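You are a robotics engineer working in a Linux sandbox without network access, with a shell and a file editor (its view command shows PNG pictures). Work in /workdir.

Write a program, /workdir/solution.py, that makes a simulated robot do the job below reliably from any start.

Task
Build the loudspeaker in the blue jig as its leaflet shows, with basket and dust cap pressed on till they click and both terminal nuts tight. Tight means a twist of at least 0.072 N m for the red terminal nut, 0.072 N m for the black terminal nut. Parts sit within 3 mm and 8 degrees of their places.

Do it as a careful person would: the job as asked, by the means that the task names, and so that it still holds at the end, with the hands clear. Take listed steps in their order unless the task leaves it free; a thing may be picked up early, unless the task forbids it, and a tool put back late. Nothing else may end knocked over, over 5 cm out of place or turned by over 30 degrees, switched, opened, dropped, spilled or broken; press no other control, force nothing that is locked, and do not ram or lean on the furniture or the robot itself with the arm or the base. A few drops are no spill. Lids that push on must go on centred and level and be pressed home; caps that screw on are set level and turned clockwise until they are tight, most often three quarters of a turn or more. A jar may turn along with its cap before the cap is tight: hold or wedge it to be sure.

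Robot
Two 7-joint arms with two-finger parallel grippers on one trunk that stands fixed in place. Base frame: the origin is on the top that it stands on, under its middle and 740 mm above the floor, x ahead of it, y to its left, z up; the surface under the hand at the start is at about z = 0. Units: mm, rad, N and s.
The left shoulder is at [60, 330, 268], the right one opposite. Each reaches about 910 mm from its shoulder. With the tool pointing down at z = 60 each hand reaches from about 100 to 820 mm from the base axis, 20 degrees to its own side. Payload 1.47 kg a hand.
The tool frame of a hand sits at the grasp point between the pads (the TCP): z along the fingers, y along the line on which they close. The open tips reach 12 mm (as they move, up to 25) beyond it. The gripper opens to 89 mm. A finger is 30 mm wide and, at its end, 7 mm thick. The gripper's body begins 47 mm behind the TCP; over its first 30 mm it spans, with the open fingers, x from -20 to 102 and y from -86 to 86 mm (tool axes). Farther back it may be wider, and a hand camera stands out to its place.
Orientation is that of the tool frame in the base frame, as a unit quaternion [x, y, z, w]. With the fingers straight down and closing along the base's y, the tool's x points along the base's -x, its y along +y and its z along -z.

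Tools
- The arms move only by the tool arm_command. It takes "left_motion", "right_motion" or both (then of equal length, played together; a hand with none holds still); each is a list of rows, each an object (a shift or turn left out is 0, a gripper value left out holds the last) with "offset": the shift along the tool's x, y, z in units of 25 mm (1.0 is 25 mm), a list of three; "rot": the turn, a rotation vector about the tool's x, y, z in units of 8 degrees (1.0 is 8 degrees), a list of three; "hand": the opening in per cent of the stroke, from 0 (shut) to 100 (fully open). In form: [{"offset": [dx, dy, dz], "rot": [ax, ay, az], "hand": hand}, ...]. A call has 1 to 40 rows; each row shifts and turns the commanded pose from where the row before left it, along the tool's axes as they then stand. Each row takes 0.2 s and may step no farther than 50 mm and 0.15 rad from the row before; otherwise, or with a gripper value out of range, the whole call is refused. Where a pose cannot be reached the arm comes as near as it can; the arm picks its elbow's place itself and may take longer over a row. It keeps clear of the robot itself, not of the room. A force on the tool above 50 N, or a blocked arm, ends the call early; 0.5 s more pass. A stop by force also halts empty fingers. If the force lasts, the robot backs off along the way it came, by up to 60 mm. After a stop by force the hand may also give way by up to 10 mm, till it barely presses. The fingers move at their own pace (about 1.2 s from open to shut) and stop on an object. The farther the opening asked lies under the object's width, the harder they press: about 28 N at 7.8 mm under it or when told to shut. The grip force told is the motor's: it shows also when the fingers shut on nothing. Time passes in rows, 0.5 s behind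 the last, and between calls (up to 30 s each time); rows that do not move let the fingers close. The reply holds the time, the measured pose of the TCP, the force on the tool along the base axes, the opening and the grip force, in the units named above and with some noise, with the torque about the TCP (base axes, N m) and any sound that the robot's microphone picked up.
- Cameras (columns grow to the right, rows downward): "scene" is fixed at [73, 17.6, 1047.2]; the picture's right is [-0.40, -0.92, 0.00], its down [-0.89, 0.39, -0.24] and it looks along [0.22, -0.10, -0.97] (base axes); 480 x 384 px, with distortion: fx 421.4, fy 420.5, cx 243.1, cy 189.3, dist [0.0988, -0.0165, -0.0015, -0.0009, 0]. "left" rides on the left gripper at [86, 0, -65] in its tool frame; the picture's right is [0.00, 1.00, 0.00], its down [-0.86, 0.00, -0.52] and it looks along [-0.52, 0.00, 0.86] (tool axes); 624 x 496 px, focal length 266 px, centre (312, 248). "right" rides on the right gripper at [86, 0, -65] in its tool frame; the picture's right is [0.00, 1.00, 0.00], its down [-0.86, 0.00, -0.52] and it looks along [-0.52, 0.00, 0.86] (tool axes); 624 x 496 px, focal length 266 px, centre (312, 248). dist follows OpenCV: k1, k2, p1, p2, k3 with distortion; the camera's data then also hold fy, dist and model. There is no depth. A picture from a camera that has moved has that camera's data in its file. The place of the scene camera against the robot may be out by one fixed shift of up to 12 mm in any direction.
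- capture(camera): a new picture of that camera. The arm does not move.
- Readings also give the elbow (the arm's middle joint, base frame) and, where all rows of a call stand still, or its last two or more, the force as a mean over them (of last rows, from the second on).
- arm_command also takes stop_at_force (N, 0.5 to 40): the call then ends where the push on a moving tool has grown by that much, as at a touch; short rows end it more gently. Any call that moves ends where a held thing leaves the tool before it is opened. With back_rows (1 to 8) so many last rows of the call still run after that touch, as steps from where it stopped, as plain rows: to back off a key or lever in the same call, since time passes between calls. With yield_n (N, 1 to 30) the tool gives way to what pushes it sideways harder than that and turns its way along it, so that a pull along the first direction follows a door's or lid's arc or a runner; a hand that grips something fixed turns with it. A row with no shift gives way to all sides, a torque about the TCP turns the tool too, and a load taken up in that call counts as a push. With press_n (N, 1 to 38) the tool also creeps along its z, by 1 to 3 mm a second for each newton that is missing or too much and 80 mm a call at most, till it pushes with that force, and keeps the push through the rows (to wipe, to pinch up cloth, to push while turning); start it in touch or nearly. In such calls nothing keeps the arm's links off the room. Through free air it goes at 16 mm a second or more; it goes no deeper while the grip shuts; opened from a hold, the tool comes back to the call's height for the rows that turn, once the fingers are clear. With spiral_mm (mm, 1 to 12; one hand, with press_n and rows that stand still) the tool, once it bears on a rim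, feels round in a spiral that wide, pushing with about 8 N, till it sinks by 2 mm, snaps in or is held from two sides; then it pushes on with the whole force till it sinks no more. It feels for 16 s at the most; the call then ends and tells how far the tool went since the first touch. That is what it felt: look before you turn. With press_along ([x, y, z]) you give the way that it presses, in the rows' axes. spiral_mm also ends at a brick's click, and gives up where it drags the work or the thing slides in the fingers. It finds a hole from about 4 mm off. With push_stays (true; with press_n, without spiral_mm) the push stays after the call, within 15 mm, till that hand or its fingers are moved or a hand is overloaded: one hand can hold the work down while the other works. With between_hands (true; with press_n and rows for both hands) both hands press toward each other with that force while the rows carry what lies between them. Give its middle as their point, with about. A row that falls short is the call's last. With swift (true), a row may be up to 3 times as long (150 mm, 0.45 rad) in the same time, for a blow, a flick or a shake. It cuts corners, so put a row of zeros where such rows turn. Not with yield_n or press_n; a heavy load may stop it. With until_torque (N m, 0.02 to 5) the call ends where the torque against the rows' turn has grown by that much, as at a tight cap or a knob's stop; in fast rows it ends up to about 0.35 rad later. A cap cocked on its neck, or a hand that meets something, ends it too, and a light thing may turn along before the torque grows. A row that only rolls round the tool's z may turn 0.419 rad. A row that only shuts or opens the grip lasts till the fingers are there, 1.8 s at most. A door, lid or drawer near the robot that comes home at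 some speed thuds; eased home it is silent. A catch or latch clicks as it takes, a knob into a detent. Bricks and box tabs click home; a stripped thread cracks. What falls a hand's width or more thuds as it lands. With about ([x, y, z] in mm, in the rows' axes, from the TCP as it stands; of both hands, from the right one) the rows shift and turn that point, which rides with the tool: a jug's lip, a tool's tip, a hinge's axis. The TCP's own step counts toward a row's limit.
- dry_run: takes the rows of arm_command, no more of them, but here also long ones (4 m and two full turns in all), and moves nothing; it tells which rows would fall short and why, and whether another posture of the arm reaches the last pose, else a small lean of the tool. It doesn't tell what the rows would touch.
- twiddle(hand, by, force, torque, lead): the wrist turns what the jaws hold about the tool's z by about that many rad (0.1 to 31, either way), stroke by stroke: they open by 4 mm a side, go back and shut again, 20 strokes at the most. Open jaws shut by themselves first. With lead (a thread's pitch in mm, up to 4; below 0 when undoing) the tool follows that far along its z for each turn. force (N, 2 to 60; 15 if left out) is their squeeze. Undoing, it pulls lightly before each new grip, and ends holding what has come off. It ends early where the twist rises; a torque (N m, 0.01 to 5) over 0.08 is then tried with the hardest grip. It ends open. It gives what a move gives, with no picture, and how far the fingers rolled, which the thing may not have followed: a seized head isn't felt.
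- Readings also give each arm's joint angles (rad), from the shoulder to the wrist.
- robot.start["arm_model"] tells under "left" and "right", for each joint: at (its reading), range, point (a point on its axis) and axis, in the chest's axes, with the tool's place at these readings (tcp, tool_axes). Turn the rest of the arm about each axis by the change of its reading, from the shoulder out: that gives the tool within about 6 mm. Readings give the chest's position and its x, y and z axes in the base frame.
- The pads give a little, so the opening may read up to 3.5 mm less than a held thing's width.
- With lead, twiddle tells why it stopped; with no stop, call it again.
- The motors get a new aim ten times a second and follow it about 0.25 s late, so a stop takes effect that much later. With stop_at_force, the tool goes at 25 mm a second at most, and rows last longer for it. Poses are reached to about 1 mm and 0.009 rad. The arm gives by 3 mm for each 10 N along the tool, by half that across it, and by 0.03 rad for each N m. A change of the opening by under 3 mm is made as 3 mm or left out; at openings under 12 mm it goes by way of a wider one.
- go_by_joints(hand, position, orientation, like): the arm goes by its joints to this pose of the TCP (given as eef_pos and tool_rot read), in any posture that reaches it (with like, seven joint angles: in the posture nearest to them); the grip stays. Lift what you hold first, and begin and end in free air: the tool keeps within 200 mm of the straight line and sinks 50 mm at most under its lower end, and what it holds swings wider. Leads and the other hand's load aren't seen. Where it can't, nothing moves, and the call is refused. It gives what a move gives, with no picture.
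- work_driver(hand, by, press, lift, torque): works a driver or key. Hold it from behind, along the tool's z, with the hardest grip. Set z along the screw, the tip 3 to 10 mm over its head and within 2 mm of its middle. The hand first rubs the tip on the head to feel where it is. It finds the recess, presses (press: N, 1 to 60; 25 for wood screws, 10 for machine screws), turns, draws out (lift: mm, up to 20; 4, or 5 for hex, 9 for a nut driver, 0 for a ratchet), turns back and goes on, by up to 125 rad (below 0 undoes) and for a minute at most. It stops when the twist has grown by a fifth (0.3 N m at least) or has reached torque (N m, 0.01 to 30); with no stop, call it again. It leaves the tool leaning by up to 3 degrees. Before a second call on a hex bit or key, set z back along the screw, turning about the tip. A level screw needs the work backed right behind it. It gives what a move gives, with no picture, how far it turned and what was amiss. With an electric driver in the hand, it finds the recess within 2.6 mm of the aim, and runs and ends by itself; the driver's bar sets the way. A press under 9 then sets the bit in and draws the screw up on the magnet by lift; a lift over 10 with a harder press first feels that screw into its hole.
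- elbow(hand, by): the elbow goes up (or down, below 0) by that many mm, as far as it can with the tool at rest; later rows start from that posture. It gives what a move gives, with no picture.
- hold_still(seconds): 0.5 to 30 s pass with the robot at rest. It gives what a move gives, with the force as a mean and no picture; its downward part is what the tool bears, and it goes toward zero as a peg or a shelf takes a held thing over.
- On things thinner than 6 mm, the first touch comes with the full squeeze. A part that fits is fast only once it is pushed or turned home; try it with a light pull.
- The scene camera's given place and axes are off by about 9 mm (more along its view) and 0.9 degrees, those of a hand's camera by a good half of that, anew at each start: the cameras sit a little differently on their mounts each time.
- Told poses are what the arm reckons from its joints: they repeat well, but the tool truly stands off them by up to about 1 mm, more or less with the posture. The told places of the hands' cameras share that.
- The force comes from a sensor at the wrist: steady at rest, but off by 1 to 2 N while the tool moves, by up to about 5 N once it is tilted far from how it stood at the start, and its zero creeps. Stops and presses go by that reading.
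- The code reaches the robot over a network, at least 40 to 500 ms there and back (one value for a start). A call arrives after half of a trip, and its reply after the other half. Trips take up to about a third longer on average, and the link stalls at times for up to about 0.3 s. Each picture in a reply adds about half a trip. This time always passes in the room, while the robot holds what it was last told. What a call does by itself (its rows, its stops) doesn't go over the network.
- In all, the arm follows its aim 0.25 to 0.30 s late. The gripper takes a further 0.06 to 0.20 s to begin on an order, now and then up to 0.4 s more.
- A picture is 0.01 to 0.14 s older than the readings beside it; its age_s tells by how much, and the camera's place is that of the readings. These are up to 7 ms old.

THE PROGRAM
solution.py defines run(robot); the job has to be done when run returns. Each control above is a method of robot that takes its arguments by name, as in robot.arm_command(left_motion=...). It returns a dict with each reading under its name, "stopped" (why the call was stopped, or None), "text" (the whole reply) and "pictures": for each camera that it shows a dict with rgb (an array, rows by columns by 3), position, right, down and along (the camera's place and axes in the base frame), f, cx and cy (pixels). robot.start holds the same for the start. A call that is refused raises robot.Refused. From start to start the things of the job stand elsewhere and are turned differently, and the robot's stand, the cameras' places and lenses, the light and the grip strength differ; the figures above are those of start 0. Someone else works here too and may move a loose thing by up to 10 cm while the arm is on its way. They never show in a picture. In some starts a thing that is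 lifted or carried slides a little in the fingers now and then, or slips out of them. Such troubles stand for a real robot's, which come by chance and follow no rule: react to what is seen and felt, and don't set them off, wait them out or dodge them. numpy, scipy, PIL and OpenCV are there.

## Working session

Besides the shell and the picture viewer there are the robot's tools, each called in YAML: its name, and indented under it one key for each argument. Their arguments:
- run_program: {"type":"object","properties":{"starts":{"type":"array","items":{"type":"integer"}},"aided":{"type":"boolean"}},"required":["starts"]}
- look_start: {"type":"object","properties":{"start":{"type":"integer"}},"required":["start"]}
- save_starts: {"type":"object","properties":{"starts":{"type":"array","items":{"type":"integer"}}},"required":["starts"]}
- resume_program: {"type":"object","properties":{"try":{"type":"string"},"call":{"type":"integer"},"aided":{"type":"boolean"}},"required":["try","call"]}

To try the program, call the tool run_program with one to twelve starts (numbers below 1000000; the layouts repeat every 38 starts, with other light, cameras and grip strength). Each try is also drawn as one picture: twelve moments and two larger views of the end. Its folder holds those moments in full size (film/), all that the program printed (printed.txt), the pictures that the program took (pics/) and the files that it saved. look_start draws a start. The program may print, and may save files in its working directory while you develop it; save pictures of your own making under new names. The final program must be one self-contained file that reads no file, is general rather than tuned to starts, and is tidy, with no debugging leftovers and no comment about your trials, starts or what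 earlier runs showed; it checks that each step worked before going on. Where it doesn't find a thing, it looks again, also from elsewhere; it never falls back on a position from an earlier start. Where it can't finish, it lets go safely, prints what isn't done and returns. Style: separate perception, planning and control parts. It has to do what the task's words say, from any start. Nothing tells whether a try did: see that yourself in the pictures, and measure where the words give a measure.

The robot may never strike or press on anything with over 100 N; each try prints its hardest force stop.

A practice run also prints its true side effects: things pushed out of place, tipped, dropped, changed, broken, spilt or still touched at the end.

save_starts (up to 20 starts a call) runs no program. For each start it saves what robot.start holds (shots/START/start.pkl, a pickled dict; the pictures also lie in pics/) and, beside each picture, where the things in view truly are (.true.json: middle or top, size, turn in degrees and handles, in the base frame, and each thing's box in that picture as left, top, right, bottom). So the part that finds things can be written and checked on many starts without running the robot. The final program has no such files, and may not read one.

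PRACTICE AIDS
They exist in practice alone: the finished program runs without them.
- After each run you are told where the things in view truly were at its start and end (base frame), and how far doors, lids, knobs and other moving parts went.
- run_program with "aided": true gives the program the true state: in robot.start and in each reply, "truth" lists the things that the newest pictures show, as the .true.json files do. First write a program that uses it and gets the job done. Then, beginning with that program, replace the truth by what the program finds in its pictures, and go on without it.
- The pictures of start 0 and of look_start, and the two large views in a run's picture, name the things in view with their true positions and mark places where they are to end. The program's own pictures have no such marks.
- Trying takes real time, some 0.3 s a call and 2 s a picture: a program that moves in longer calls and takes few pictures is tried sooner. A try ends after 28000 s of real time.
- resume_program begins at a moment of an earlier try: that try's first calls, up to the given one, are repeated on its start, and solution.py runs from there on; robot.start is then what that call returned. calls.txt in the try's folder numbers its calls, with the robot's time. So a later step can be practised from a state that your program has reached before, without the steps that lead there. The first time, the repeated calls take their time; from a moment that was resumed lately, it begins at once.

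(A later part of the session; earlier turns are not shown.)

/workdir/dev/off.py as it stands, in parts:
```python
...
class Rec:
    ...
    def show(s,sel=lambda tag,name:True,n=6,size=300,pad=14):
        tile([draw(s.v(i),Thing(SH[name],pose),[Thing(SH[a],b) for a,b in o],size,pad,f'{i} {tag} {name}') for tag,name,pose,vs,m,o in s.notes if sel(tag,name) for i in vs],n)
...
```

```bash
cd /workdir && cat mk.sh pr lg dev/ed.py dev/tail.py dev/x1.py dev/x2.py dev/off.py; ls; nproc; free -g
```

```text
#!/bin/sh
cd /workdir; cat src/*.py dev/tail.py "$@" > solution.py; python -m py_compile solution.py
#!/bin/sh
grep '^#' /workdir/runs/$1*/log.txt | sed -E 's/^# +//; s/ +/ /g; s/\[ /[/g; s/-0\. /0 /g; s/([0-9])\. /\1 /g; s/ \]/]/g; s/-0\.\]/0]/g; s/ 0 0 0\]/]/g' | cut -c1-${2:-170}
#!/bin/sh
# lg RUN FROM TO : compact call log
sed -E "s/\"right joints allow[^\"]*\",? ?//; s/'right_motion': //; s/'hand': 'right', //; s/'like': \[[^]]*\]//; s/'rot': \[-?0.0, -?0.0, -?0.0\]//; s/; the commanded pose[^'\"]*//; s/ \(right hand\)//; s/the force on the tool changed by as much as was asked/force/; s/arm_command/ac/; s/go_by_joints/gj/; s/\[[-0-9., ]*\] (\[[^0-9-].*|\[\])$/\1/; s/'offset': //; s/, /,/g" /workdir/runs/$1*/log.txt | awk -v a=${2:-0} -v b=${3:-99999} '$1+0>0{n=$1} n>=a&&n<=b' | grep -v -e ' capture ' -e 'ac {(1,{})}' | cut -c1-${4:-220}
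def sub(p,*pairs):
    p='/workdir/src/'+[f for f in __import__('os').listdir('/workdir/src') if f.startswith(p)][0];s=open(p).read()
    for a,b in zip(pairs[::2],pairs[1::2]):
        if isinstance(a,tuple): i=s.index(a[0]);s=s[:i]+b+(s[s.index(a[1],i):] if a[1] else '')
        else: assert a in s,(p,a); s=s.replace(a,b)
    open(p,'w').write(s)


# ---- development wrapper
import pickle as _pk, time as _time, traceback as _tb
np.set_printoptions(suppress=True, linewidth=200)
_S=[];_N=[];_B=[]
def NOTE(tag,thing,views,others=()): _N.append((tag,thing.shape.name,thing.pose.copy(),[v.index for v in views],views[0].camera.mount.copy() if views else None,[(o.shape.name,o.pose.copy()) for o in others]))
_vi=Arm.view_in
def _view_in(self,reply):
    v=_vi(self,reply);p=dict(reply['pictures'][self.side],w=self.opening,tag='',truth=reply.get('truth'),call=self.robot.n);p['rgb']=cv2.imencode('.png',v.rgb)[1];v.index=len(_S);_S.append(p);return v
Arm.view_in=_view_in
_bi=Builder.__init__
def _init(self,robot): _bi(self,robot);_B.append(self)
Builder.__init__=_init
def _state(b):
    T=lambda t:t and (t.shape.name,t.pose.copy());s=b.scene
    return dict(wall=s.wall,jig=T(s.jig),leaflet=T(s.leaflet),loose=[T(t) for t in s.loose],built=[T(t) for t in s.built],load=T(b.scene.load),mount=b.camera.mount,hue=b.camera.table_hue,bias=b.arm.bias,over=b.overreach,q=b.arm.posture)
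def restore(b,st):
    SH={s.name:s for s in STOCK+[JIG,LEAFLET]};T=lambda t:t and Thing(SH[t[0]],t[1]);s=b.scene
    s.wall,s.jig,s.leaflet,s.loose,s.built=st['wall'],T(st['jig']),T(st['leaflet']),[T(t) for t in st['loose']],[T(t) for t in st['built']]
    b.scene.load=T(st['load']);b.camera.mount=st['mount'];b.camera.table_hue=st['hue'];b.arm.bias=st['bias'];b.overreach=st['over']
class _Spy:
    def __init__(s,r): s.r=r;s.start=r.start;s.Refused=r.Refused;s.n=0;s.f=open('log.txt','w');s.states={}
    def __getattr__(s,name):
        def call(**k):
            if _B: s.states[s.n]=_state(_B[-1])
            a={x:(y if not x.endswith('motion') else (len(y),{p:np.round(q,3).tolist() for p,q in y[0].items()})) for x,y in k.items() if x not in('orientation',)}
            a={x:(np.round(y,2).tolist() if x in('position','like') else y) for x,y in a.items()}
            try: r=getattr(s.r,name)(**k)
            except s.Refused as e: print('REFUSED',name,a,e,file=s.f,flush=True);print('  REFUSED',name,e);raise
            s.n+=1;extra=[l for l in r['text'].split('\n') if not re.match(r'(left_|right_|chest|t:|picture)',l)]
            print(s.n,name,a,'->',*[r.get(x) for x in('t','right_eef_pos','right_contact_force','right_torque','right_width','right_finger_force','right_joint angles')],extra,file=s.f,flush=True) if name!='capture' else print(s.n,'capture',len(_S),file=s.f)
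            return r
        return call
_run=run;_print=print
def run(robot):
    global print
    spy=_Spy(robot)
    def print(*a,file=None,**k):
        if file is None:
            _print('#',*a,file=spy.f,flush=True)
            if str(a[0]).startswith('  '): return
        _print(*a,file=file,**k)
    try: (globals().get('experiment') or _run)(spy)
    finally:
        _pk.dump(dict(shots=_S,notes=_N,states=spy.states),open('rec.pkl','wb'));_print('cpu',round(_time.process_time()))
def resume(robot,run,n=None):
    b=Builder.__new__(Builder);R=_pk.load(open(f'/workdir/runs/{run}/rec.pkl','rb'))
    if 'right' not in robot.start.get('pictures',{}) or 'arm_model' not in robot.start:
        print('  start keys',list(robot.start));s0=_pk.load(open(f"/workdir/shots/{int(run.split('start')[1].split('_')[0])%38}/start.pkl",'rb'));robot.start={**s0,**robot.start,'pictures':{'right':R['shots'][0]}}
    b.__init__(robot);restore(b,R['states'][n or max(R['states'])]);b.arm.aim=b.arm.pose;return b
def experiment(robot):
    b=resume(robot,'020_start18');b.arm.heard=''
    try: b.press_home(b.scene.built[11])
    except Trouble as e: print(e)
import glob,pickle,json,time,sys,os
exec(''.join(open(f).read() for f in sorted(glob.glob('/workdir/src/*.py'))))
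np.set_printoptions(precision=2,suppress=True,linewidth=170)
def draw(view,thing,others=(),size=300,pad=10,label=''):
    o=Outline.of(thing,view,others);uv=view.project(carry(thing.pose,o.points));al=view.project(thing.skin())
    lo=np.clip(al.min(0)-pad,0,[600,470]).astype(int);hi=np.clip(al.max(0)+pad,lo+16,[624,496]).astype(int)
    z=min(size/(hi-lo));im=cv2.resize(view.rgb[lo[1]:hi[1],lo[0]:hi[0],::-1],None,fx=z,fy=z,interpolation=cv2.INTER_CUBIC)
    im=(255*(im/255.)**.75).astype(np.uint8)
    for q,w in zip(uv,o.weights): cv2.circle(im,tuple(((q-lo+.5)*z).astype(int)),1 if w==1 and size>250 else 0,(0,255,0) if w==1 else (255,0,255),-1)
    im=im[::-1,::-1].copy();cv2.putText(im,label,(2,12),0,.42,(0,255,255),1);return im
def tile(ims,n,name='/workdir/v/a.jpg'):
    h=max(i.shape[0] for i in ims);w=max(i.shape[1] for i in ims)
    o=np.zeros((h*((len(ims)+n-1)//n),w*n,3),np.uint8)
    for k,i in enumerate(ims): o[k//n*h:k//n*h+i.shape[0],k%n*w:k%n*w+i.shape[1]]=i
    cv2.imwrite(name,o,[1,90])
NAMES={'pole plate':POLE_PLATE,'copper ring':COPPER_RING,'ring magnet':MAGNET,'top plate':TOP_PLATE,'speaker basket':BASKET,'red terminal collar':COLLARS['red'],'black terminal collar':COLLARS['black'],'red terminal nut':NUTS['red'],'black terminal nut':NUTS['black'],'yellow spider':SPIDER,'speaker cone':CONE,'dust cap':DUST_CAP,'gasket segment':GASKET,'cone stand':CONE_STAND,'loudspeaker leaflet':LEAFLET}
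def true_thing(t):
    sh=NAMES.get(t['name'])
    if sh is None: return None
    x,y,z=t['centre'];P=flat(x,y,t['foot_top_z'][0] if not t['tilt'] else 0,t['yaw']+90)
    P=P@shift({BASKET:13,GASKET:6,LEAFLET:-96.5}.get(sh,0));th=Thing(sh,P);th.tilt=t['tilt'];return th
def truth_of(k):
    T={}
    for c in ('scene','right','left'):
        for t in json.load(open(f'/workdir/shots/{k%38}/pics/000_{c}.true.json'))['things']: T[(t['name'],tuple(t['centre']))]=t
    return list(T.values())
def load(d):
    S=pickle.load(open(d+'/shots.pkl','rb'));cam=Camera(S[0]);V=[View(s,cam,s['w']) for s in S];T={}
    for s,v in zip(S,V):
        v.tag=s['tag']
        for t in s.get('truth') or []: T[(t['name'],tuple(t['centre']))]=t
    for t in truth_of(int(d.split('start')[-1])): T[(t['name'],tuple(t['centre']))]=t
    return V,cam,list(T.values())
DS=sorted(glob.glob('/workdir/runs/011_*'))+['/workdir/runs/010_start3','/workdir/runs/010_start25']
def loadc(d):
    V,cam,T=load(d);sc=Scene();cam.mount,jp=pickle.load(open('/workdir/dev/cal.pkl','rb'))[d];sc.jig=Thing(JIG,jp);sc.wall=jp[1,3]-360
    th=[x for x in map(true_thing,T) if x];return V,cam,th,sc
SH={s.name:s for s in STOCK+[JIG,LEAFLET]}
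class Rec:
    def __init__(s,d):
        s.d=d=sorted(glob.glob(f'/workdir/runs/{d}'))[-1];s.__dict__.update(pickle.load(open(d+'/rec.pkl','rb')));s.last=s.states[max(s.states)]
        s.cam=Camera(s.shots[0]);s.cam.mount=s.last['mount'];s.cam.table_hue=s.last['hue'];s.c={};s.k=int(d.split('start')[-1].split('_')[0])
    def v(s,i):
        if i not in s.c: p=s.shots[i];s.c[i]=View(dict(p,rgb=cv2.imdecode(p['rgb'],1)),s.cam,p['w']);s.c[i].index=i
        return s.c[i]
    def V(s,r): return [s.v(i) for i in r]
    def scene(s,n=None):
        st=s.states[n] if n is not None else s.last;T=lambda t:t and Thing(SH[t[0]],t[1]);c=Scene()
        c.wall,c.jig,c.leaflet,c.loose,c.built=st['wall'],T(st['jig']),T(st['leaflet']),[T(t) for t in st['loose']],[T(t) for t in st['built']];return c
    def planner(s,n=None): return Planner(Chain(pickle.load(open(f'/workdir/shots/{s.k%38}/start.pkl','rb')),'right'),s.scene(n))
    def show(s,sel=lambda tag,name:True,n=6,size=300,pad=14):
        tile([draw(s.v(i),Thing(SH[name],pose),[Thing(SH[a],b) for a,b in o],size,pad,f'{i} {tag} {name}') for tag,name,pose,vs,m,o in s.notes if sel(tag,name) for i in vs],n)
    def pics(s,r,n=4,f=.6):
        ims=[cv2.resize(s.v(i).rgb[::-1,::-1,::-1],None,fx=f,fy=f,interpolation=cv2.INTER_AREA) for i in r]
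        for i,im in zip(r,ims): cv2.putText(im,str(i),(2,14),0,.5,(0,255,255),1)
        tile(ims,n)
def layout(k):
    T=truth_of(k);th=[x for x in map(true_thing,T) if x];sc=Scene()
    L=[t for t in T if t['name']=='loudspeaker leaflet']
    if not L: return None,None
    x,y,_=L[0]['centre'];sc.jig=Thing(JIG,flat(x-254,y));sc.wall=y-360
    sc.leaflet=[t for t in th if t.shape is LEAFLET][0];sc.loose=[t for t in th if t.shape is not LEAFLET]
    return sc,Planner(Chain(pickle.load(open(f'/workdir/shots/{k%38}/start.pkl','rb')),'right'),sc)
def NOTE(*a): pass
__pycache__
dev
lg
mk.sh
pics
pr
runs
shots
solution.py
src
start0
v
2
               total        used        free      shared  buff/cache   available
Mem:               3           0           3           0           0           3
Swap:              0           0           0
```

```bash
cd /workdir && ls runs | tail -12; ls runs/022_start2; ./pr 022_start2 | tail -60
```

```text
016_start18
017_start18
018_start18
019_start18
020_start18
021_start18
022_start0
022_start2
022_start3
022_start5
022_start6
022_start7
calls.txt
film
film.png
log.txt
pics
printed.txt
rec.pkl
solution.py
found pole plate [157 -130 0.] 0 0.93
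found spider [274 -398 -1.] 0 0.9
found gasket segment [285 -499 0] 0 0.87
found top plate [460 -384 0.] 0 0.86
found gasket segment [311 -541 0.] 0 0.86
found gasket segment [156 -529 0.] 0 0.84
found gasket segment [196 -280 0.] 0 0.8
prepared [] -2.9264094243635803 [4.71981763 1.77478871 -3.03550108] [-10.4 2 -3.8 0.5 -0.2 0]
--- pole plate 115.5 60
locate pole plate [0 0 -0.2] [156.4 -129.4 -0.2] 0.99
down pole plate lean 0 True [0.4 -0.1 0.7 -0.1 -0.2 -0.2] [0.1 0 0] 0.99
load 18.4 [-0.1 -0.1 0] 0.99 [-0.2 -0.1 0.2 0.1 0.1 0] 0.99
seat [0.7 0.2 -0.2 -0.1 0.1 0] [-1.1 -0.7 2.6] False
built pole plate [0.6 0.2 0 -0.1 0.7 0] 0.7 0.3 0.95 0.92
--- copper ring 154.4 84
locate copper ring [0 0.2 0.2] [471.2 -253.2 -0.3] 0.99
down copper ring lean 0 True [0 0.4 0 -0.2 0.1 -0.1] [0.1 0.1 0] 0.99
load 26.0 [0.1 -0.1 0] 0.96 [-0.5 -0.1 0.7 0 -1.5 0] 0.98
seat [0.2 0 0.2 -0.1 -0.2 -0.2] [-0.5 -0.3 0.3] True
built copper ring [0.4 0.2 0.2 0.9 0.3 0] 0.4 0.4 0.93 0.75
--- ring magnet 193.8 108
locate ring magnet [0.2 0 0.1] [128.3 -19.9 0] 0.98
down ring magnet lean 18 False [-0.1 -0.9 1 0.1 -0.1 0.1] [-0.3 -0.2 0.1] 0.95
load 58.0 [-0.3 0 0] 0.83 [-0.3 0 -0.1 0 -0.4 0] 0.91
aside [145 -23 24.] [-0.3 0.1 -0.2] [0.1 -0.3 0.1]
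locate ring magnet [-0.8 0.6 0.1] [149.2 -21.9 0.1] 0.98
down ring magnet lean 0 True [-0.7 0.1 -0.4 0 0 0.1] [0 -0.3 0] 0.94
load 58.0 [0.2 -0.1 0] 0.9 [-0.1 -0.1 0.5 0 -0.7 0] 0.95
seat [0.2 0 0.1 0.1 -0.1 0.2] [0.2 -0.1 0.2] True
built ring magnet [0.3 0.1 -0.2 0 0.4 0] 0.3 0.0 0.92 0.85
--- top plate 265.5 154
locate top plate [0.2 -0.1 0.1] [460.1 -384.2 0.3] 0.89
down top plate lean 0 True [-0.5 -0.1 -0.6 -0.1 -0.1 0.2] [0 -0.1 0] 0.85
load 54.1 [0 0 0 0 0 0.] 0.8 [-0.3 0 0.3 -0.1 -1.2 0] 0.9
seat [0.4 0.3 0.5 0.1 0.1 -0.1] [-0.6 -0.1 0.6] True
built top plate [0.5 0.3 -0.1 -0.7 0 0] 0.6 0.2 0.86 0.85
--- basket 302.1 178
locate basket [0.1 0.1 0 0 0 0.1] [447.1 17.2 -0.3] 0.89
down basket lean 0 True [-0.4 0.7 0.3 0 0.1 0.1] [0 0 0 0 0 0.] 0.0
load 18.0 [-0.2 -0.1 0 0 0 -0.6] 0.34 [-4.2 -0.2 0 0.3 0.2 0.8] 0.83
the basket has slid in the fingers
load 18.0 [0 0 0] 0.81 [0 0 0 0 0.1 -0.1] 0.81
seat [0 0.5 -0.3 0.2 0.5 -0.1] [-0.7 -0.6 4] False
built basket [-0.4 0.4 0.4 0.5 0.3 -2.3] 2.1 1.2 0.59 0.75
press [0.8 0.2 -3.6 0.1 -0.2 0.1] [0.6 -0.9 3.2] 50.3 
press [0.8 0.3 -3.9 0.1 -0.4 0.1] [-0.1 -1.1 5.2] 50.8 
press [0.7 0 -4.2 0.2 -0.2 0.1] [-1 0.8 7.7] 50.8 
press [0.6 1 -6.3 0.2 -0.4 0.1] [0.7 1.2 6.5] 50.3 
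press [0.5 0.3 -6.6 0.4 -0.4 0.3] [-0.4 2.1 9.3] 50.8 
press [1.1 0.9 -5.7 0.5 0.1 0.1] [0.5 2.6 11.4] 46.4 
press [0.7 1 -7.7 0.3 -0.4 0] [0 3.5 15.5] 53.6 
press [0.8 0.8 -7.5 0.6 0 -0.1] [-0.4 3 18.2] 52.4 
press [1 1.1 -6.5 0.8 -0.4 -0.2] [-2 1.6 22.4] 47.9 
press [1.1 1 -7.3 0.8 -0.4 -0.2] [-1.5 3.7 25.6] 50.3 
press [1.1 0.5 -7 0.8 -0.2 0.1] [2.3 3.6 22.2] 47.9 
press [0.9 2.1 -8.5 1.1 -0.7 0] [-2.5 1 5.6] 47.3 snap
built basket [-0.9 -3.5 0.4 -0.8 1.2 -1.6] 3.1 2.7 0.57 0.67
built basket [-0.5 -3.3 0.4 1.2 1.8 -2.5] 4.0 3.8 0.63 0.68
built basket [-0.4 -3 0.4 1.2 1.5 -2.1] 3.7 3.4 0.61 0.66
Stopped: the basket is not home. Not done: basket, black collar, red collar, red nut, black nut, spider, cone, dust cap, gasket segment, gasket segment, gasket segment, g
```

```bash
cd /workdir && ./lg 022_start2 178 240 200; cat runs/022_start2/printed.txt | tail -30 | cut -c1-600; cat > /tmp/a.py <<'E'
exec(open('/workdir/dev/off.py').read())
r=Rec('022_start2');r.show(lambda t,n:n=='basket' and t in('load','built'),4,400)
E
python /tmp/a.py
```

```text
#   built top plate [ 0.5  0.3 -0.1 -0.7  0.   0. ] 0.6 0.2 0.86 0.85
#   --- basket 302.1 178
179 ac {(1,{'hand': 35.433})} -> 303.8 [381.8,-237.2,118.2] [-0.1,-0.1,0.3] [0.02,-0.01,0.02] 31.3 0.0 []
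180 gj {'position': [449.08,14.25,120.61],} -> 306.6 [449.1,14.8,120.5] [-0.1,-0.3,0.4] [0.04,-0.03,0.02] 31.3 0.1 []
183 gj {'position': [436.5,-41.58,116.3],} -> 310.2 [436.2,-41.3,116.1] [-0.2,-0.4,0.4] [0.06,-0.01,0.02] 31.3 0.0 []
#   locate basket [ 0.1  0.1 -0.   0.   0.   0.1] [447.1  17.2  -0.3] 0.89
186 ac {(3,{[-0.056,0.055,0.818],'rot': [0.0,0.0,-0.006]}),'stop_at_force': 5.0} -> 314.5 [440.9,-37.5,55.1] [-0.1,-0.3,0.2] [0.07,-0.02,0.02] 31.3 0.0 []
#   down basket lean 0 True [-0.4  0.7  0.3  0.   0.1  0.1] [0. 0. 0. 0. 0. 0.] 0.0
189 ac {(1,{'hand': 0.0})} -> 317.2 [440.8,-37.4,55.3] [-0.7,-0.3,0.2] [0.08,-0.06,0.04] 18.0 27.4 []
190 ac {(6,{[0.0,0.0,-0.591],})} -> 319.0 [441.0,-38.6,144.0] [-0.2,-0.1,-0.8] [-0.06,-0.03,0.02] 18.0 27.7 []
191 gj {'position': [445.37,-235.29,143.64],} -> 324.6 [444.9,-235.4,143.1] [-0.3,0.0,-0.7] [0.01,-0.09,0.02] 18.0 27.2 []
#   load 18.0 [-0.2 -0.1 -0.   0.   0.  -0.6] 0.34 [-4.2 -0.2  0.   0.3  0.2  0.8] 0.83
# the basket has slid in the fingers
194 gj {'position': [441.22,-234.29,143.08],} -> 326.7 [441.1,-233.4,143.0] [-0.2,-0.1,-0.6] [0.03,-0.11,0.02] 18.0 28.1 []
#   load 18.0 [-0. -0.  0. -0.  0. -0.] 0.81 [ 0.  -0.  -0.   0.   0.1 -0.1] 0.81
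197 ac {(2,{[-0.007,-0.006,0.816],}),'stop_at_force': 5.0} -> 330.1 [441.2,-233.8,101.8] [-0.2,-0.2,-0.6] [0.05,-0.09,0.01] 18.0 28.4 []
198 ac {(14,{[0.0,-0.0,0.056],}),'stop_at_force': 5.0} -> 333.6 [441.3,-233.4,84.0] [-0.7,-0.6,4.0] [0.09,0.24,0.04] 18.0 27.5 []
#   seat [-0.   0.5 -0.3  0.2  0.5 -0.1] [-0.7 -0.6  4. ] False
199 ac {(1,{'hand': 28.684})} -> 335.1 [441.1,-233.4,83.9] [-0.2,-0.1,0.1] [0.03,-0.03,0.01] 25.2 0.1 []
200 ac {(5,{[-0.001,0.002,-0.483],})} -> 336.7 [440.7,-233.7,142.9] [-0.2,-0.3,0.1] [0.06,-0.03,0.01] 25.2 0.0 []
203 gj {'position': [386.67,-230.82,149.9],} -> 339.9 [386.1,-230.2,149.6] [0.0,-0.2,0.2] [0.04,-0.01,0.02] 25.2 0.1 []
#   built basket [-0.4  0.4  0.4  0.5  0.3 -2.3] 2.1 1.2 0.59 0.75
206 ac {(1,{'hand': 56.243})} -> 342.5 [386.4,-230.1,149.6] [0.0,-0.2,0.1] [0.04,0.0,0.02] 50.3 0.1 []
207 gj {'position': [389.7,-232.24,113.79],} -> 346.4 [389.5,-232.2,113.4] [0.0,-0.1,0.2] [0.03,0.0,0.01] 50.3 0.0 []
208 ac {(2,{[0.0,-0.0,0.809],}),'stop_at_force': 5.0} -> 348.8 [389.5,-232.6,72.9] [-0.4,-0.5,0.6] [0.06,-0.03,0.02] 50.3 0.1 []
209 ac {(3,{[0.0,-0.0,0.067],})} -> 350.1 [390.5,-232.0,69.7] [0.2,-1.4,3.8] [0.03,-0.05,0.03] 50.3 0.6 []
#   press [ 0.6 -0.9  3.2] 50.3 
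210 ac {(4,{[-0.005,0.003,0.015],})} -> 351.5 [390.5,-231.9,69.4] [-0.5,-1.6,5.8] [0.03,-0.02,0.03] 50.8 1.2 []
#   press [ 0.8  0.3 -3.9  0.1 -0.4  0.1] [-0.1 -1.1  5.2] 50.8 
211 ac {(4,{[-0.005,0.004,0.015],})} -> 352.9 [390.4,-232.2,69.1] [-1.4,0.3,8.3] [0.11,0.06,0.0] 50.8 1.1 []
#   press [ 0.7  0.  -4.2  0.2 -0.2  0.1] [-1.   0.8  7.7] 50.8 
212 ac {(4,{[-0.006,0.0,0.015],})} -> 354.9 [390.3,-231.2,67.0] [0.3,0.7,7.1] [0.11,0.0,0.01] 50.3 0.9 []
#   press [ 0.6  1.  -6.3  0.2 -0.4  0.1] [0.7 1.2 6.5] 50.3 
213 ac {(4,{[-0.003,0.007,0.015],})} -> 356.4 [390.2,-231.9,66.7] [-0.8,1.6,9.9] [0.15,0.02,0.01] 50.8 1.7 []
#   press [ 0.5  0.3 -6.6  0.4 -0.4  0.3] [-0.4  2.1  9.3] 50.8 
214 ac {(4,{[-0.004,0.001,0.015],})} -> 358.6 [390.8,-231.3,67.6] [0.1,2.1,12.0] [0.23,0.13,-0.02] 46.4 0.1 []
#   press [ 0.5  2.6 11.4] 46.4 
215 ac {(4,{[-0.007,0.005,0.015],})} -> 360.7 [390.4,-231.2,65.6] [-0.4,3.0,16.1] [0.3,0.23,-0.04] 53.6 7.5 []
#   press [ 0.   3.5 15.5] 53.6 
216 ac {(4,{[-0.004,0.004,0.015],})} -> 362.6 [390.5,-231.4,65.8] [-0.8,2.5,18.8] [0.19,0.32,-0.02] 52.4 5.1 []
#   press [ 0.8  0.8 -7.5  0.6 -0.  -0.1] [-0.4  3.  18.2] 52.4 
217 ac {(4,{[-0.006,0.004,0.015],})} -> 364.9 [390.7,-231.1,66.8] [-2.4,1.1,23.0] [0.27,0.29,0.17] 47.9 8.1 []
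#   press [ 1.   1.1 -6.5  0.8 -0.4 -0.2] [-2.   1.6 22.4] 47.9 
218 ac {(4,{[-0.008,0.008,0.015],})} -> 367.0 [390.8,-231.2,66.0] [-1.9,3.2,26.2] [0.15,0.45,-0.01] 50.3 8.6 []
#   press [ 1.1  1.  -7.3  0.8 -0.4 -0.2] [-1.5  3.7 25.6] 50.3 
219 ac {(4,{[-0.009,0.005,0.015],})} -> 369.2 [390.8,-231.7,66.3] [1.9,3.1,22.8] [0.25,0.33,-0.04] 47.9 0.3 []
#   press [ 2.3  3.6 22.2] 47.9 
220 ac {(4,{[-0.005,0.001,0.015],})} -> 372.3 [390.6,-230.1,64.8] [-2.9,0.5,6.2] [0.07,0.04,-0.02] 47.3 1.0 ['heard: snap','stopped in row 4: the held thing left the tool']
#   press [ 0.9  2.1 -8.5  1.1 -0.7  0. ] [-2.5  1.   5.6] 47.3 snap
221 ac {(4,{[0.004,-0.01,-0.501],})} -> 373.8 [390.5,-230.5,113.2] [0.0,-0.2,0.3] [0.04,0.0,0.04] 49.6 0.2 []
224 gj {'position': [381.51,-233.62,150.09],} -> 377.6 [381.0,-232.8,149.5] [-0.1,-0.1,0.3] [0.02,-0.02,0.02] 49.6 0.1 []
#   built basket [-0.9 -3.5  0.4 -0.8  1.2 -1.6] 3.1 2.7 0.57 0.67
227 gj {'position': [386.83,-238.55,148.47],} -> 383.9 [386.5,-238.6,148.2] [-0.1,-0.3,0.3] [0.06,-0.03,0.03] 49.6 0.0 []
#   built basket [-0.5 -3.3  0.4  1.2  1.8 -2.5] 4.0 3.8 0.63 0.68
230 gj {'position': [358.14,-231.43,143.24],} -> 391.7 [358.0,-231.4,142.7] [-0.2,-0.2,0.2] [0.06,0.0,0.04] 49.6 0.0 []
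#   built basket [-0.4 -3.   0.4  1.2  1.5 -2.1] 3.7 3.4 0.61 0.66
# Stopped: the basket is not home. Not done: basket,black collar,red collar,red nut,black nut,spider,cone,dust cap,gasket segment,gasket segment,gasket segment,gasket segment
the basket has slid in the fingers
Stopped: the basket is not home. Not done: basket, black collar, red collar, red nut, black nut, spider, cone, dust cap, gasket segment, gasket segment, gasket segment, gasket segment
cpu 39
```

View /workdir/v/a.jpg

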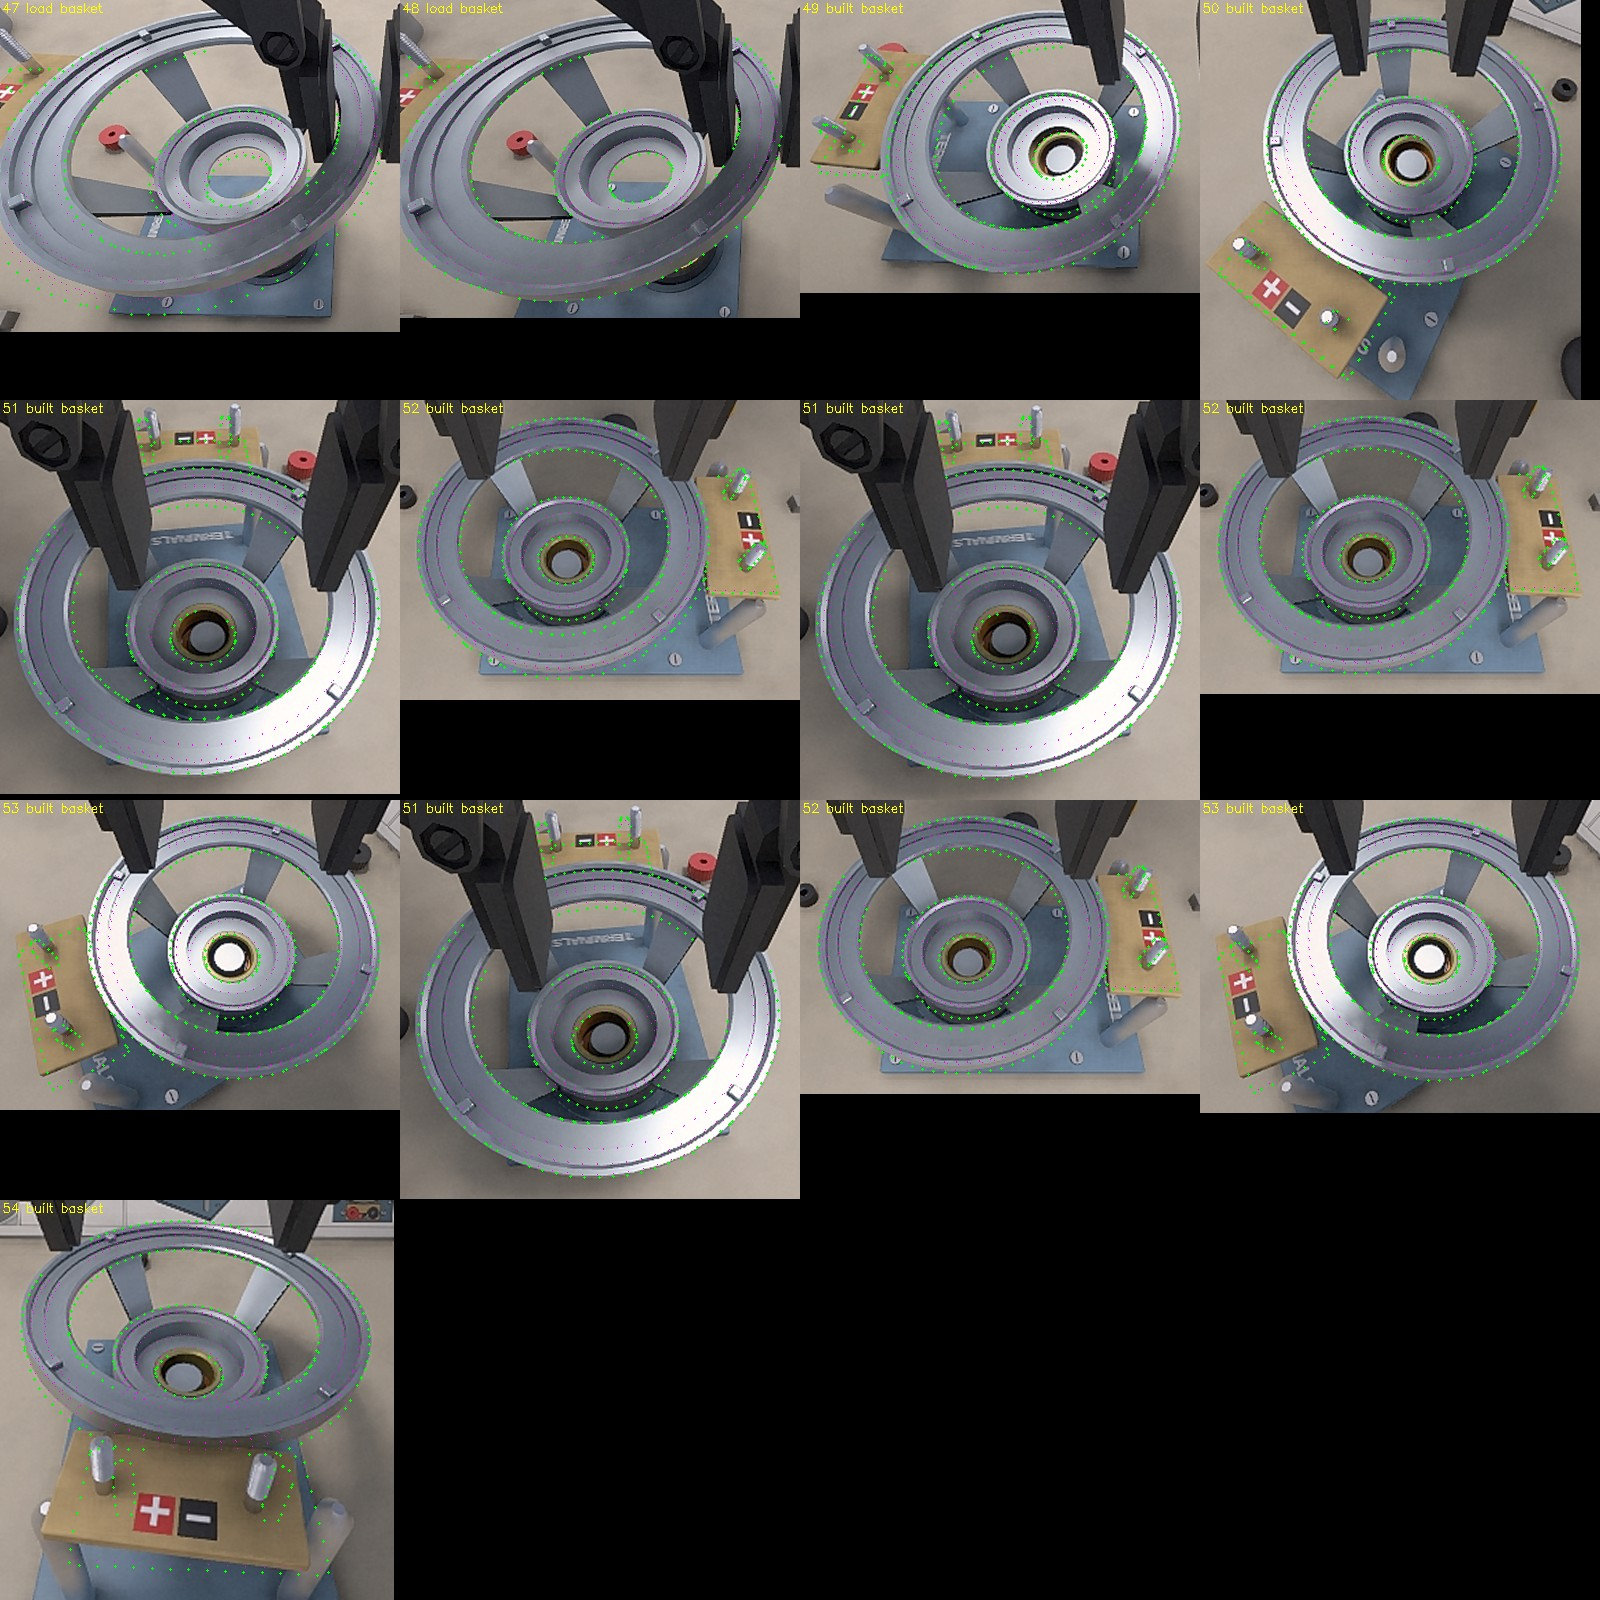

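```bash
cd /workdir && grep -H "^PRESS_SPOTS" runs/01[2-9]*/solution.py runs/02[01]*/solution.py | cut -c1-120; for r in 022_start0 022_start3 022_start7; do echo $r; ./pr $r | grep -e '^press' -e 'built basket' -e '^basket' -e 'trouble' | head -24 | cut -c1-90; done
```

```text
runs/019_start18/solution.py:PRESS_SPOTS = {BASKET: (50.0, 14.0), DUST_CAP: (0.0, 14.0)}
runs/020_start18/solution.py:PRESS_SPOTS = {BASKET: (50.0, 14.0), DUST_CAP: (0.0, 14.0)}
runs/021_start18/solution.py:PRESS_SPOTS = {BASKET: (50.0, 14.0), DUST_CAP: (0.0, 14.0)}
022_start0
trouble: stopped in row 6 (right hand): the held thing left the tool; the commanded pose i
trouble: stopped in row 6 (right hand): the held thing left the tool; the commanded pose i
trouble: stopped in row 6 (right hand): the held thing left the tool; the commanded pose i
trouble: stopped in row 6 (right hand): the held thing left the tool; the commanded pose i
built basket [-0.5 -0.2 -0.3 0 0 -0.5] 0.7 -0.3 0.83 0.89
press [0.3 0.5 -4.4 0 0.1 0] [0 0.4 0.8] 50.4 
press [0.3 0.1 -4.5 0.1 0 0] [-1.1 0.8 4.3] 50.4 
press [0.3 0.4 -4.7 0.1 -0.1 0] [-0.9 -0.4 8.2] 50.8 
press [0.4 -0.8 -4.8 0.2 0 -0.2] [-2.1 -3.2 12.9] 51.1 
press [1.1 -2.8 -3.6 -0.8 -0.3 -0.1] [-0.5 -2.8 5.8] 40.9 
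press [0.7 -0.2 -4.8 -0.4 -0.5 -0.2] [-0.7 -3.2 5.8] 50.8 
press [0.8 1.3 -5.5 -0.1 -0.3 -0.1] [-0.2 -0.2 8.3] 52.8 
press [1 1.7 -4.3 0.3 -0.7 -0.1] [-1.2 -0.4 5.4] 45.8 
press [1.1 1.9 -5.2 0.7 -0.8 0] [-0.7 0.9 5.9] 50.4 
press [0.8 1.1 -5 0.7 -0.8 0] [0.4 1.6 7.2] 50.4 
press [0.8 1 -5.2 0.7 -0.8 0] [-0.3 1.6 9] 50.8 
press [0.6 1.6 -5.7 1.2 -0.9 -0.1] [1.4 3.4 9.9] 50.8 
press [0.5 2 -5.8 1.3 -0.9 0.1] [-1.8 4.2 14.5] 45.5 
press [0.2 1.4 -6.5 1.7 -1.1 -0.1] [0 4.8 14.3] 46.9 
press [0.3 1.9 -6.8 1.7 -1.1 0.2] [-1.4 5.4 18.5] 47.2 snap
built basket [-1 -1.1 0 -0.3 -0.3 -0.3] 1.5 0.5 0.84 0.84
basket [0.4 -1.5 28.1 0 -0.2 -0.5] 0.88
trouble: the red collar was not found
trouble: the red collar was not found
022_start3
built basket [-0.3 0.2 0.3 0 0 0.5] 0.5 0.3 0.9 0.88
press [-0.3 0 -4.7 0.2 -0.1 0.1] [0.2 -0.4 0.1] 50.5 
press [0.1 0 -5.3 0.1 -0.1 0.1] [-0.5 -0.1 2.6] 50.5 
press [0.8 -0.2 -5.5 0.1 -0.1 0.1] [-2.1 -0.2 7.6] 50.8 
press [0.9 -0.2 -5 0.1 -0.3 0.2] [0.1 1.2 7.6] 45.5 
press [1 -0.3 -5.3 -0.1 -0.2 0.1] [-1.6 -1 13.3] 47.5 
press [1 -0.3 -5.3 0.1 -0.3 0.1] [-2.3 0.4 16.7] 47.5 
press [1 -0.2 -5.4 0 -0.5 0] [-2.1 -0.8 18.6] 47.5 
press [0.8 -0.1 -5.7 -0.1 -0.6 0] [-2.1 -1.1 21.6] 47.5 
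press [0.6 0 -6.6 -0.1 -0.5 0] [-3.1 -1.5 23.8] 47.5 snap
trouble: stopped in row 4 (right hand): the held thing left the tool; the commanded pose i
press [-0.2 -0.1 -5.1 0 0.2 0.1] [0.5 -0.6 -0.1] 49.5 snap
built basket [-2.1 0.1 0.2 -0.1 -0.1 0.7] 2.2 0.4 0.89 0.8
basket [-1.6 0.4 27.9 -0.2 0.3 0.9] 0.9
basket [-1.6 0.6 27.9 0.3 0.4 0.7] 0.9
basket [-1.2 -0.1 27.9 -0.2 0.4 0.4] 0.88
basket [-1.4 -1 27.5 0.1 0.4 -0.4] 0.88
trouble: the black nut is not between the fingers
trouble: the black nut is not between the fingers
trouble: the black nut is not between the fingers
022_start7
built basket [-0.1 0.4 0 -0.1 0 0.2] 0.5 0.1 0.86 0.92
press [0.2 -0.2 -4.2 -0.1 -0.2 0.3] [-0.3 0.2 1] 50.6 
press [0.2 0.1 -4.4 0 -0.3 0.2] [-0.6 -2 5.2] 50.9 
press [0.1 0.4 -5.3 0.2 -0.2 0.2] [-1.6 -0.4 7.3] 50.9 
press [0.2 0.5 -4.2 0.1 -0.2 0.2] [-3 -2.6 12.3] 45.4 
press [0.6 0.2 -4.6 0.2 -0.2 0.2] [-2.6 -1.9 15.4] 46.7 
press [0.8 0.2 -4.9 0.4 -0.2 0.2] [-2.6 -1.5 17.8] 47.4 
press [0.1 0 -5.6 0.3 -0.4 0.2] [-2.4 -1.3 18.5] 47.4 snap
trouble: stopped in row 3 (right hand): the held thing left the tool; the commanded pose i
press [-0.1 -0.3 -5.2 0.1 0.1 -0.2] [0.2 -0.2 -0.2] 49.6 snap
built basket [-0.5 -0.6 0.2 -0.2 -0.2 -0.1] 0.8 0.5 0.86 0.87
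basket [0.4 0.4 29.1 0.2 -0.2 -0.5] 0.87
trouble: something has moved at the red collar
basket [0.4 0.6 28.9 0.2 -0.3 -0.5] 0.93
basket [-1 1 29 0.1 -0.3 1.3] 0.88
basket [-1 -0.8 28.9 0.1 -0.1 -0.5] 0.88
basket [0 -0.8 28.8 0.1 0 -0.1] 0.84
basket [0.4 -1.5 28.8 0.1 -0.2 -1.5] 0.9
basket [0.6 -1.9 28.4 -0.3 0 -1.6] 0.82
basket [0.7 -1.7 28.8 -0.1 -0.1 -1.8] 0.89
basket [0.5 0.2 29 0.2 0.1 -0.1] 0.8
press [0.5 0.1 -4.1 0 0.3 0.2] [0.1 0.3 1.1] 0.0 snap
basket [0.6 0.1 28.7 -0.2 -0.2 -0.5] 0.8
basket [0.4 0.3 28.8 0.5 -0.3 -0.5] 0.8
```

```bash
cd /workdir && ./pr 022_start0 110 | grep -v -e '^press' | sed -n '17,200p'; ./lg 022_start5 0 9999 170 | grep -B6 -A3 'left the tool' | head -40
```

```text
prepared [red collar] -0.17805944837078158 [1.44131188 0.17452876 -0.58715111] [-1.4 -3 1.7 0.1 -0.9 0.3]
--- pole plate 107.5 62
locate pole plate [-0.1 0.4 -0.1] [241 29.7 -0.2] 0.99
down pole plate lean 0 True [0 -0.2 0.5 0 -0.3 0] [-0.6 -0.6 0] 0.96
load 18.5 [-0.7 0.1 0] 0.99 [-0.6 0 -0.2 0.6 0.1 0] 0.97
seat [0.4 0.2 -0.2 0 -0.1 0] [0.1 0.2 0.3] True
built pole plate [0.4 -0.6 -0.2 0.7 0.5 0] 0.7 0.2 0.96 0.93
--- copper ring 143.0 87
locate copper ring [-0.1 0 -0.1] [498.9 -85.6 -0.2] 0.98
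down copper ring lean 0 True [-0.6 0.3 0.2 0.1 0 -0.1] [0.1 0.2 0] 0.99
load 25.9 [-0.1 0.1 0] 0.92 [-1.3 0.2 1.1 -0.3 -2.8 0] 0.96
seat [0.2 0.7 -0.2 -0.1 0 0.2] [-0.3 0 0.5] True
built copper ring [0.4 0.5 -0.4 -0.2 1.3 0] 0.7 -0.1 0.94 0.69
--- ring magnet 179.1 111
locate ring magnet [0 0 0 0 0 0.] [449.3 62.8 -0.1] 0.93
down ring magnet lean 0 True [0.1 0.1 0.3 0.1 -0.2 0.1] [-0.2 0.4 0] 0.91
trouble: stopped in row 6 (right hand): the held thing left the tool; the commanded pose is now the measured o
found ring magnet [448 63 0] 0 0.99
locate ring magnet [-0.3 0.1 0.1] [447.9 62.9 0] 0.98
down ring magnet lean 0 True [0.2 -0.3 0.2 0.1 -0.1 0.2] [0 0.1 0] 0.9
load 57.0 [0.3 0.1 0] 0.84 [0 0.1 0.3 0 -0.5 0] 0.84
seat [0.5 0.3 0.4 -0.2 0 0] [-0.5 0 0.4] True
built ring magnet [0.6 0.2 -0.2 -0.8 0.7 0] 0.7 0.3 0.89 0.89
--- top plate 249.1 157
REFUSED go_by_joints it found no way there; nothing moved
REFUSED go_by_joints it found no way there; nothing moved
REFUSED go_by_joints it found no way there; nothing moved
REFUSED go_by_joints it found no way there; nothing moved
locate top plate [0.1 0.5 0.1] [177.2 -174.3 0.8] 0.98
down top plate lean 18 False [0.6 -0.2 0.6 0.1 -0.1 0] [-0.2 -0.2 0.1] 0.83
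trouble: stopped in row 6 (right hand): the held thing left the tool; the commanded pose is now the measured o
found top plate [185 -164 0.] 0 0.92
REFUSED go_by_joints it found no way there; nothing moved
REFUSED go_by_joints it found no way there; nothing moved
REFUSED go_by_joints it found no way there; nothing moved
REFUSED go_by_joints it found no way there; nothing moved
locate top plate [-0.2 0.2 0.2] [184.6 -163.9 0.3] 0.96
down top plate lean 10 False [0.5 0 0.3 0.1 0.1 -0.1] [-0.1 -0.1 0] 0.76
load 53.5 [-0.3 0.1 0] 0.69 [-0.1 0.1 -0.4 0.2 -0.1 0] 0.68
aside [224 -118 26.] [0.3 0.1 0.2 0.1 0.1 -0.1] [-0.6 0.4 0.1]
locate top plate [0.3 -0.2 0.1] [222.3 -115.7 0.1] 0.92
down top plate lean 0 True [0.3 -0.2 -0.2 -0.2 0 0] [-0.2 -0.1 0] 0.82
trouble: stopped in row 6 (right hand): the held thing left the tool; the commanded pose is now the measured o
found top plate [222 -116 0.] 0 0.94
locate top plate [-0.2 0.1 0.1] [222.1 -115.9 0.3] 0.92
down top plate lean 0 True [0.5 0.2 0.3 0 -0.1 0] [0.4 0.3 0] 0.87
load 53.2 [-0.3 0.2 0] 0.78 [-0.8 0.2 0.4 0.1 -1.4 0] 0.8
seat [0.5 0.2 -0.1 0 -0.1 0.2] [-0.7 -0.1 0.3] True
built top plate [0.5 0.3 0.5 -1.1 -0.2 0] 0.6 1.1 0.85 0.89
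--- basket 371.6 235
locate basket [-0.3 0.4 0.1 0 0 -0.1] [416 197.9 0.1] 0.82
down basket lean 0 True [0.6 -0.2 -0.2 0.1 0.1 -0.1] [0.1 -0.3 0 0 0 0.1] 0.87
trouble: stopped in row 6 (right hand): the held thing left the tool; the commanded pose is now the measured o
found basket [422 157 0] 0 0.83
locate basket [0.1 0 -0.1 0 0 0.1] [422 157.5 -0.1] 0.8
down basket lean 0 True [-0.3 0.1 -0.4 0 0 -0.3] [-0.1 0.2 0 0 0 -0.5] 0.88
load 17.8 [-0.4 0.3 0 0 0 0.1] 0.85 [-0.4 0.2 0 0.1 0.1 1.2] 0.84
seat [0 0.4 -0.8 -0.2 0.1 -0.1] [-0.4 -0.1 1.7] False
built basket [-0.5 -0.2 -0.3 0 0 -0.5] 0.7 -0.3 0.83 0.89
built basket [-1 -1.1 0 -0.3 -0.3 -0.3] 1.5 0.5 0.84 0.84
--- black collar 481.3 310
locate black collar [0 0.2 -0.2] [286.4 -261.8 -0.2] 0.94
down black collar lean 0 True [-0.7 0 0 0 0 -0.1] [0.1 0.2 0] 0.97
load 14.7 [-0.2 0.1 0] 0.95 [-1.7 0.2 1.6 -0.5 -0.3 0] 0.97
seat [-0.3 -0.2 -1.1 -0.1 0.1 -0.1] [-0.4 0.1 0] False
basket [0.4 -1.5 28.1 0 -0.2 -0.5] 0.88
built black collar [-0.3 -0.2 0.1 0.1 0.3 0] 0.4 0.1 0.94 0.47
--- red collar 517.5 334
locate cone [-0.3 0.2 -0.3 -0.2 0.4 0] [350.1 -365.9 -0.5] 0.99
down cone lean 0 False [0.1 0.3 -0.2 -0.1 0.1 0] [-0.1 0 0] 0.95
load 22.0 [0 0.1 0] 0.93 [0.2 0.1 -0.2 -0.1 0.1 0] 0.96
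aside [354 -367 62.] [0.1 0.4 -0.5 -0.1 -0.1 0] [-0.5 0 0.1]
trouble: the red collar was not found
locate cone [0.1 0.3 -0.7 0.2 -0.3 0] [354.1 -367.2 -0.7] 0.98
down cone lean 0 False [0.4 0.1 0.3 -0.2 0.1 0] [0.2 -0.1 0.1] 0.96
load 22.0 [-0.2 0.3 0] 0.84 [-0.1 0 -0.5 0.4 0 0] 0.96
aside [354 -367 62.] [0.1 -0.2 -0.6 -0.1 -0.1 0] [-0.8 -0.1 0.3]
trouble: the red collar was not found
locate cone [0.1 0.1 -0.4 -0.1 0 0] [354.1 -367.4 -0.4] 0.99
down cone lean 0 False [-0.2 -0.2 0 -0.1 0 0.1] [-0.1 -0.2 0] 0.94
load 22.0 [0 0.2 0] 0.94 [-0.1 0.3 0 -0.1 -0.2 0] 0.93
aside [354 -368 62.] [0.3 -0.2 0 -0.2 0 0] [-0.8 0.3 0.1]
trouble: the red collar was not found
Stopped: too many tries failed. Not done: red collar, red nut, black nut, spider, cone, dust cap, gasket segme
#   locate top plate [ 0.1  0.3 -0.3  0.   0.   0. ] [187.9 -20.    0.4] 0.93
163 ac {(3,{[-0.008,-0.006,1.138],}),'stop_at_force': 5.0} -> 280.5 [186.9,-19.3,25.3] [-0.1,-0.3,0.2] [0.06,-0.01,-0.02] 68.0 0.1 []
#   down top plate lean 0 True [ 0.1 -0.  -0.  -0.1 -0.  -0.1] [-0.2  0.   0.   0.   0.   0. ] 0.86
166 ac {(1,{'hand': 0.0})} -> 283.7 [187.1,-19.3,25.6] [-0.1,-0.2,0.1] [0.02,-0.01,-0.02] 53.2 27.1 []
167 ac {(6,{[-0.0,-0.001,-0.586],})} -> 285.6 [187.3,-19.6,112.8] [-0.1,-0.2,-0.8] [0.03,-0.02,-0.02] 53.2 27.2 []
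168 gj {'position': [385.27,-134.63,148.15],} -> 288.4 [386.2,-134.8,148.9] [-0.1,0.0,0.0] [0.0,-0.02,-0.02] 17.2 1.0 ['heard: thud','stopped: the held thing left the too
# trouble: stopped: the held thing left the tool
169 ac {(2,{[-0.0,0.003,-0.5],})} -> 289.4 [386.3,-134.7,173.9] [0.0,-0.4,0.0] [0.06,0.0,-0.01] 0.0 21.0 []
170 ac {(1,{'hand': 100.0})} -> 291.5 [386.4,-134.7,173.6] [0.1,-0.3,0.0] [0.05,0.01,-0.02] 88.5 0.2 []
171 gj {'position': [461.2,-144.8,190.57],} -> 293.7 [461.0,-145.1,190.1] [0.0,-0.1,0.0] [0.03,-0.01,-0.02] 88.5 0.1 []
```

```bash
cd /workdir && ./pr 022_start3 130 | tail -16; cat > /tmp/a.py <<'E'
exec(open('/workdir/dev/off.py').read())
r=Rec('022_start3');r.notes=r.notes[-2:];r.show(lambda t,n:n=='black nut' and t in('locate','down'),3,300,30)
E
python /tmp/a.py
```

```text
stroke 270 [0 0.1 0.8 0.1 0 -8.9] [1.7 1.1 0.6] 0.16 False 
basket [-1.4 -1 27.5 0.1 0.4 -0.4] 0.88
built red nut [0.2 -0.2 0.9 -0.9 0.7 0] 0.3 1.2 0.92 0.95
--- black nut 758.3 412
locate black nut [0 0.2 -0.3] [330.3 -417.3 0.1] 0.97
down black nut lean 0 True [-0.2 -0.2 0.2 0 -0.2 0] [1.8 2.4 0] 0.18
trouble: the black nut is not between the fingers
found black nut [330 -417 0.] 0 0.94
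locate black nut [0 0 0.4] [330.3 -417.4 0.4] 0.99
down black nut lean 0 True [0.1 0 -0.6 0.2 0 -0.1] [0.9 0.6 0] 0.11
trouble: the black nut is not between the fingers
found black nut [330 -418 0.] 0 0.98
locate black nut [0.4 0.2 0.2] [330.3 -417.4 0.3] 0.97
down black nut lean 0 True [-0.2 -0.4 0.1 0.1 0.1 0] [2.6 1.4 0] 0.12
trouble: the black nut is not between the fingers
Stopped: too many tries failed. Not done: black nut, spider, cone, dust cap, gasket segment, gasket segment, gasket segment, gaske
```

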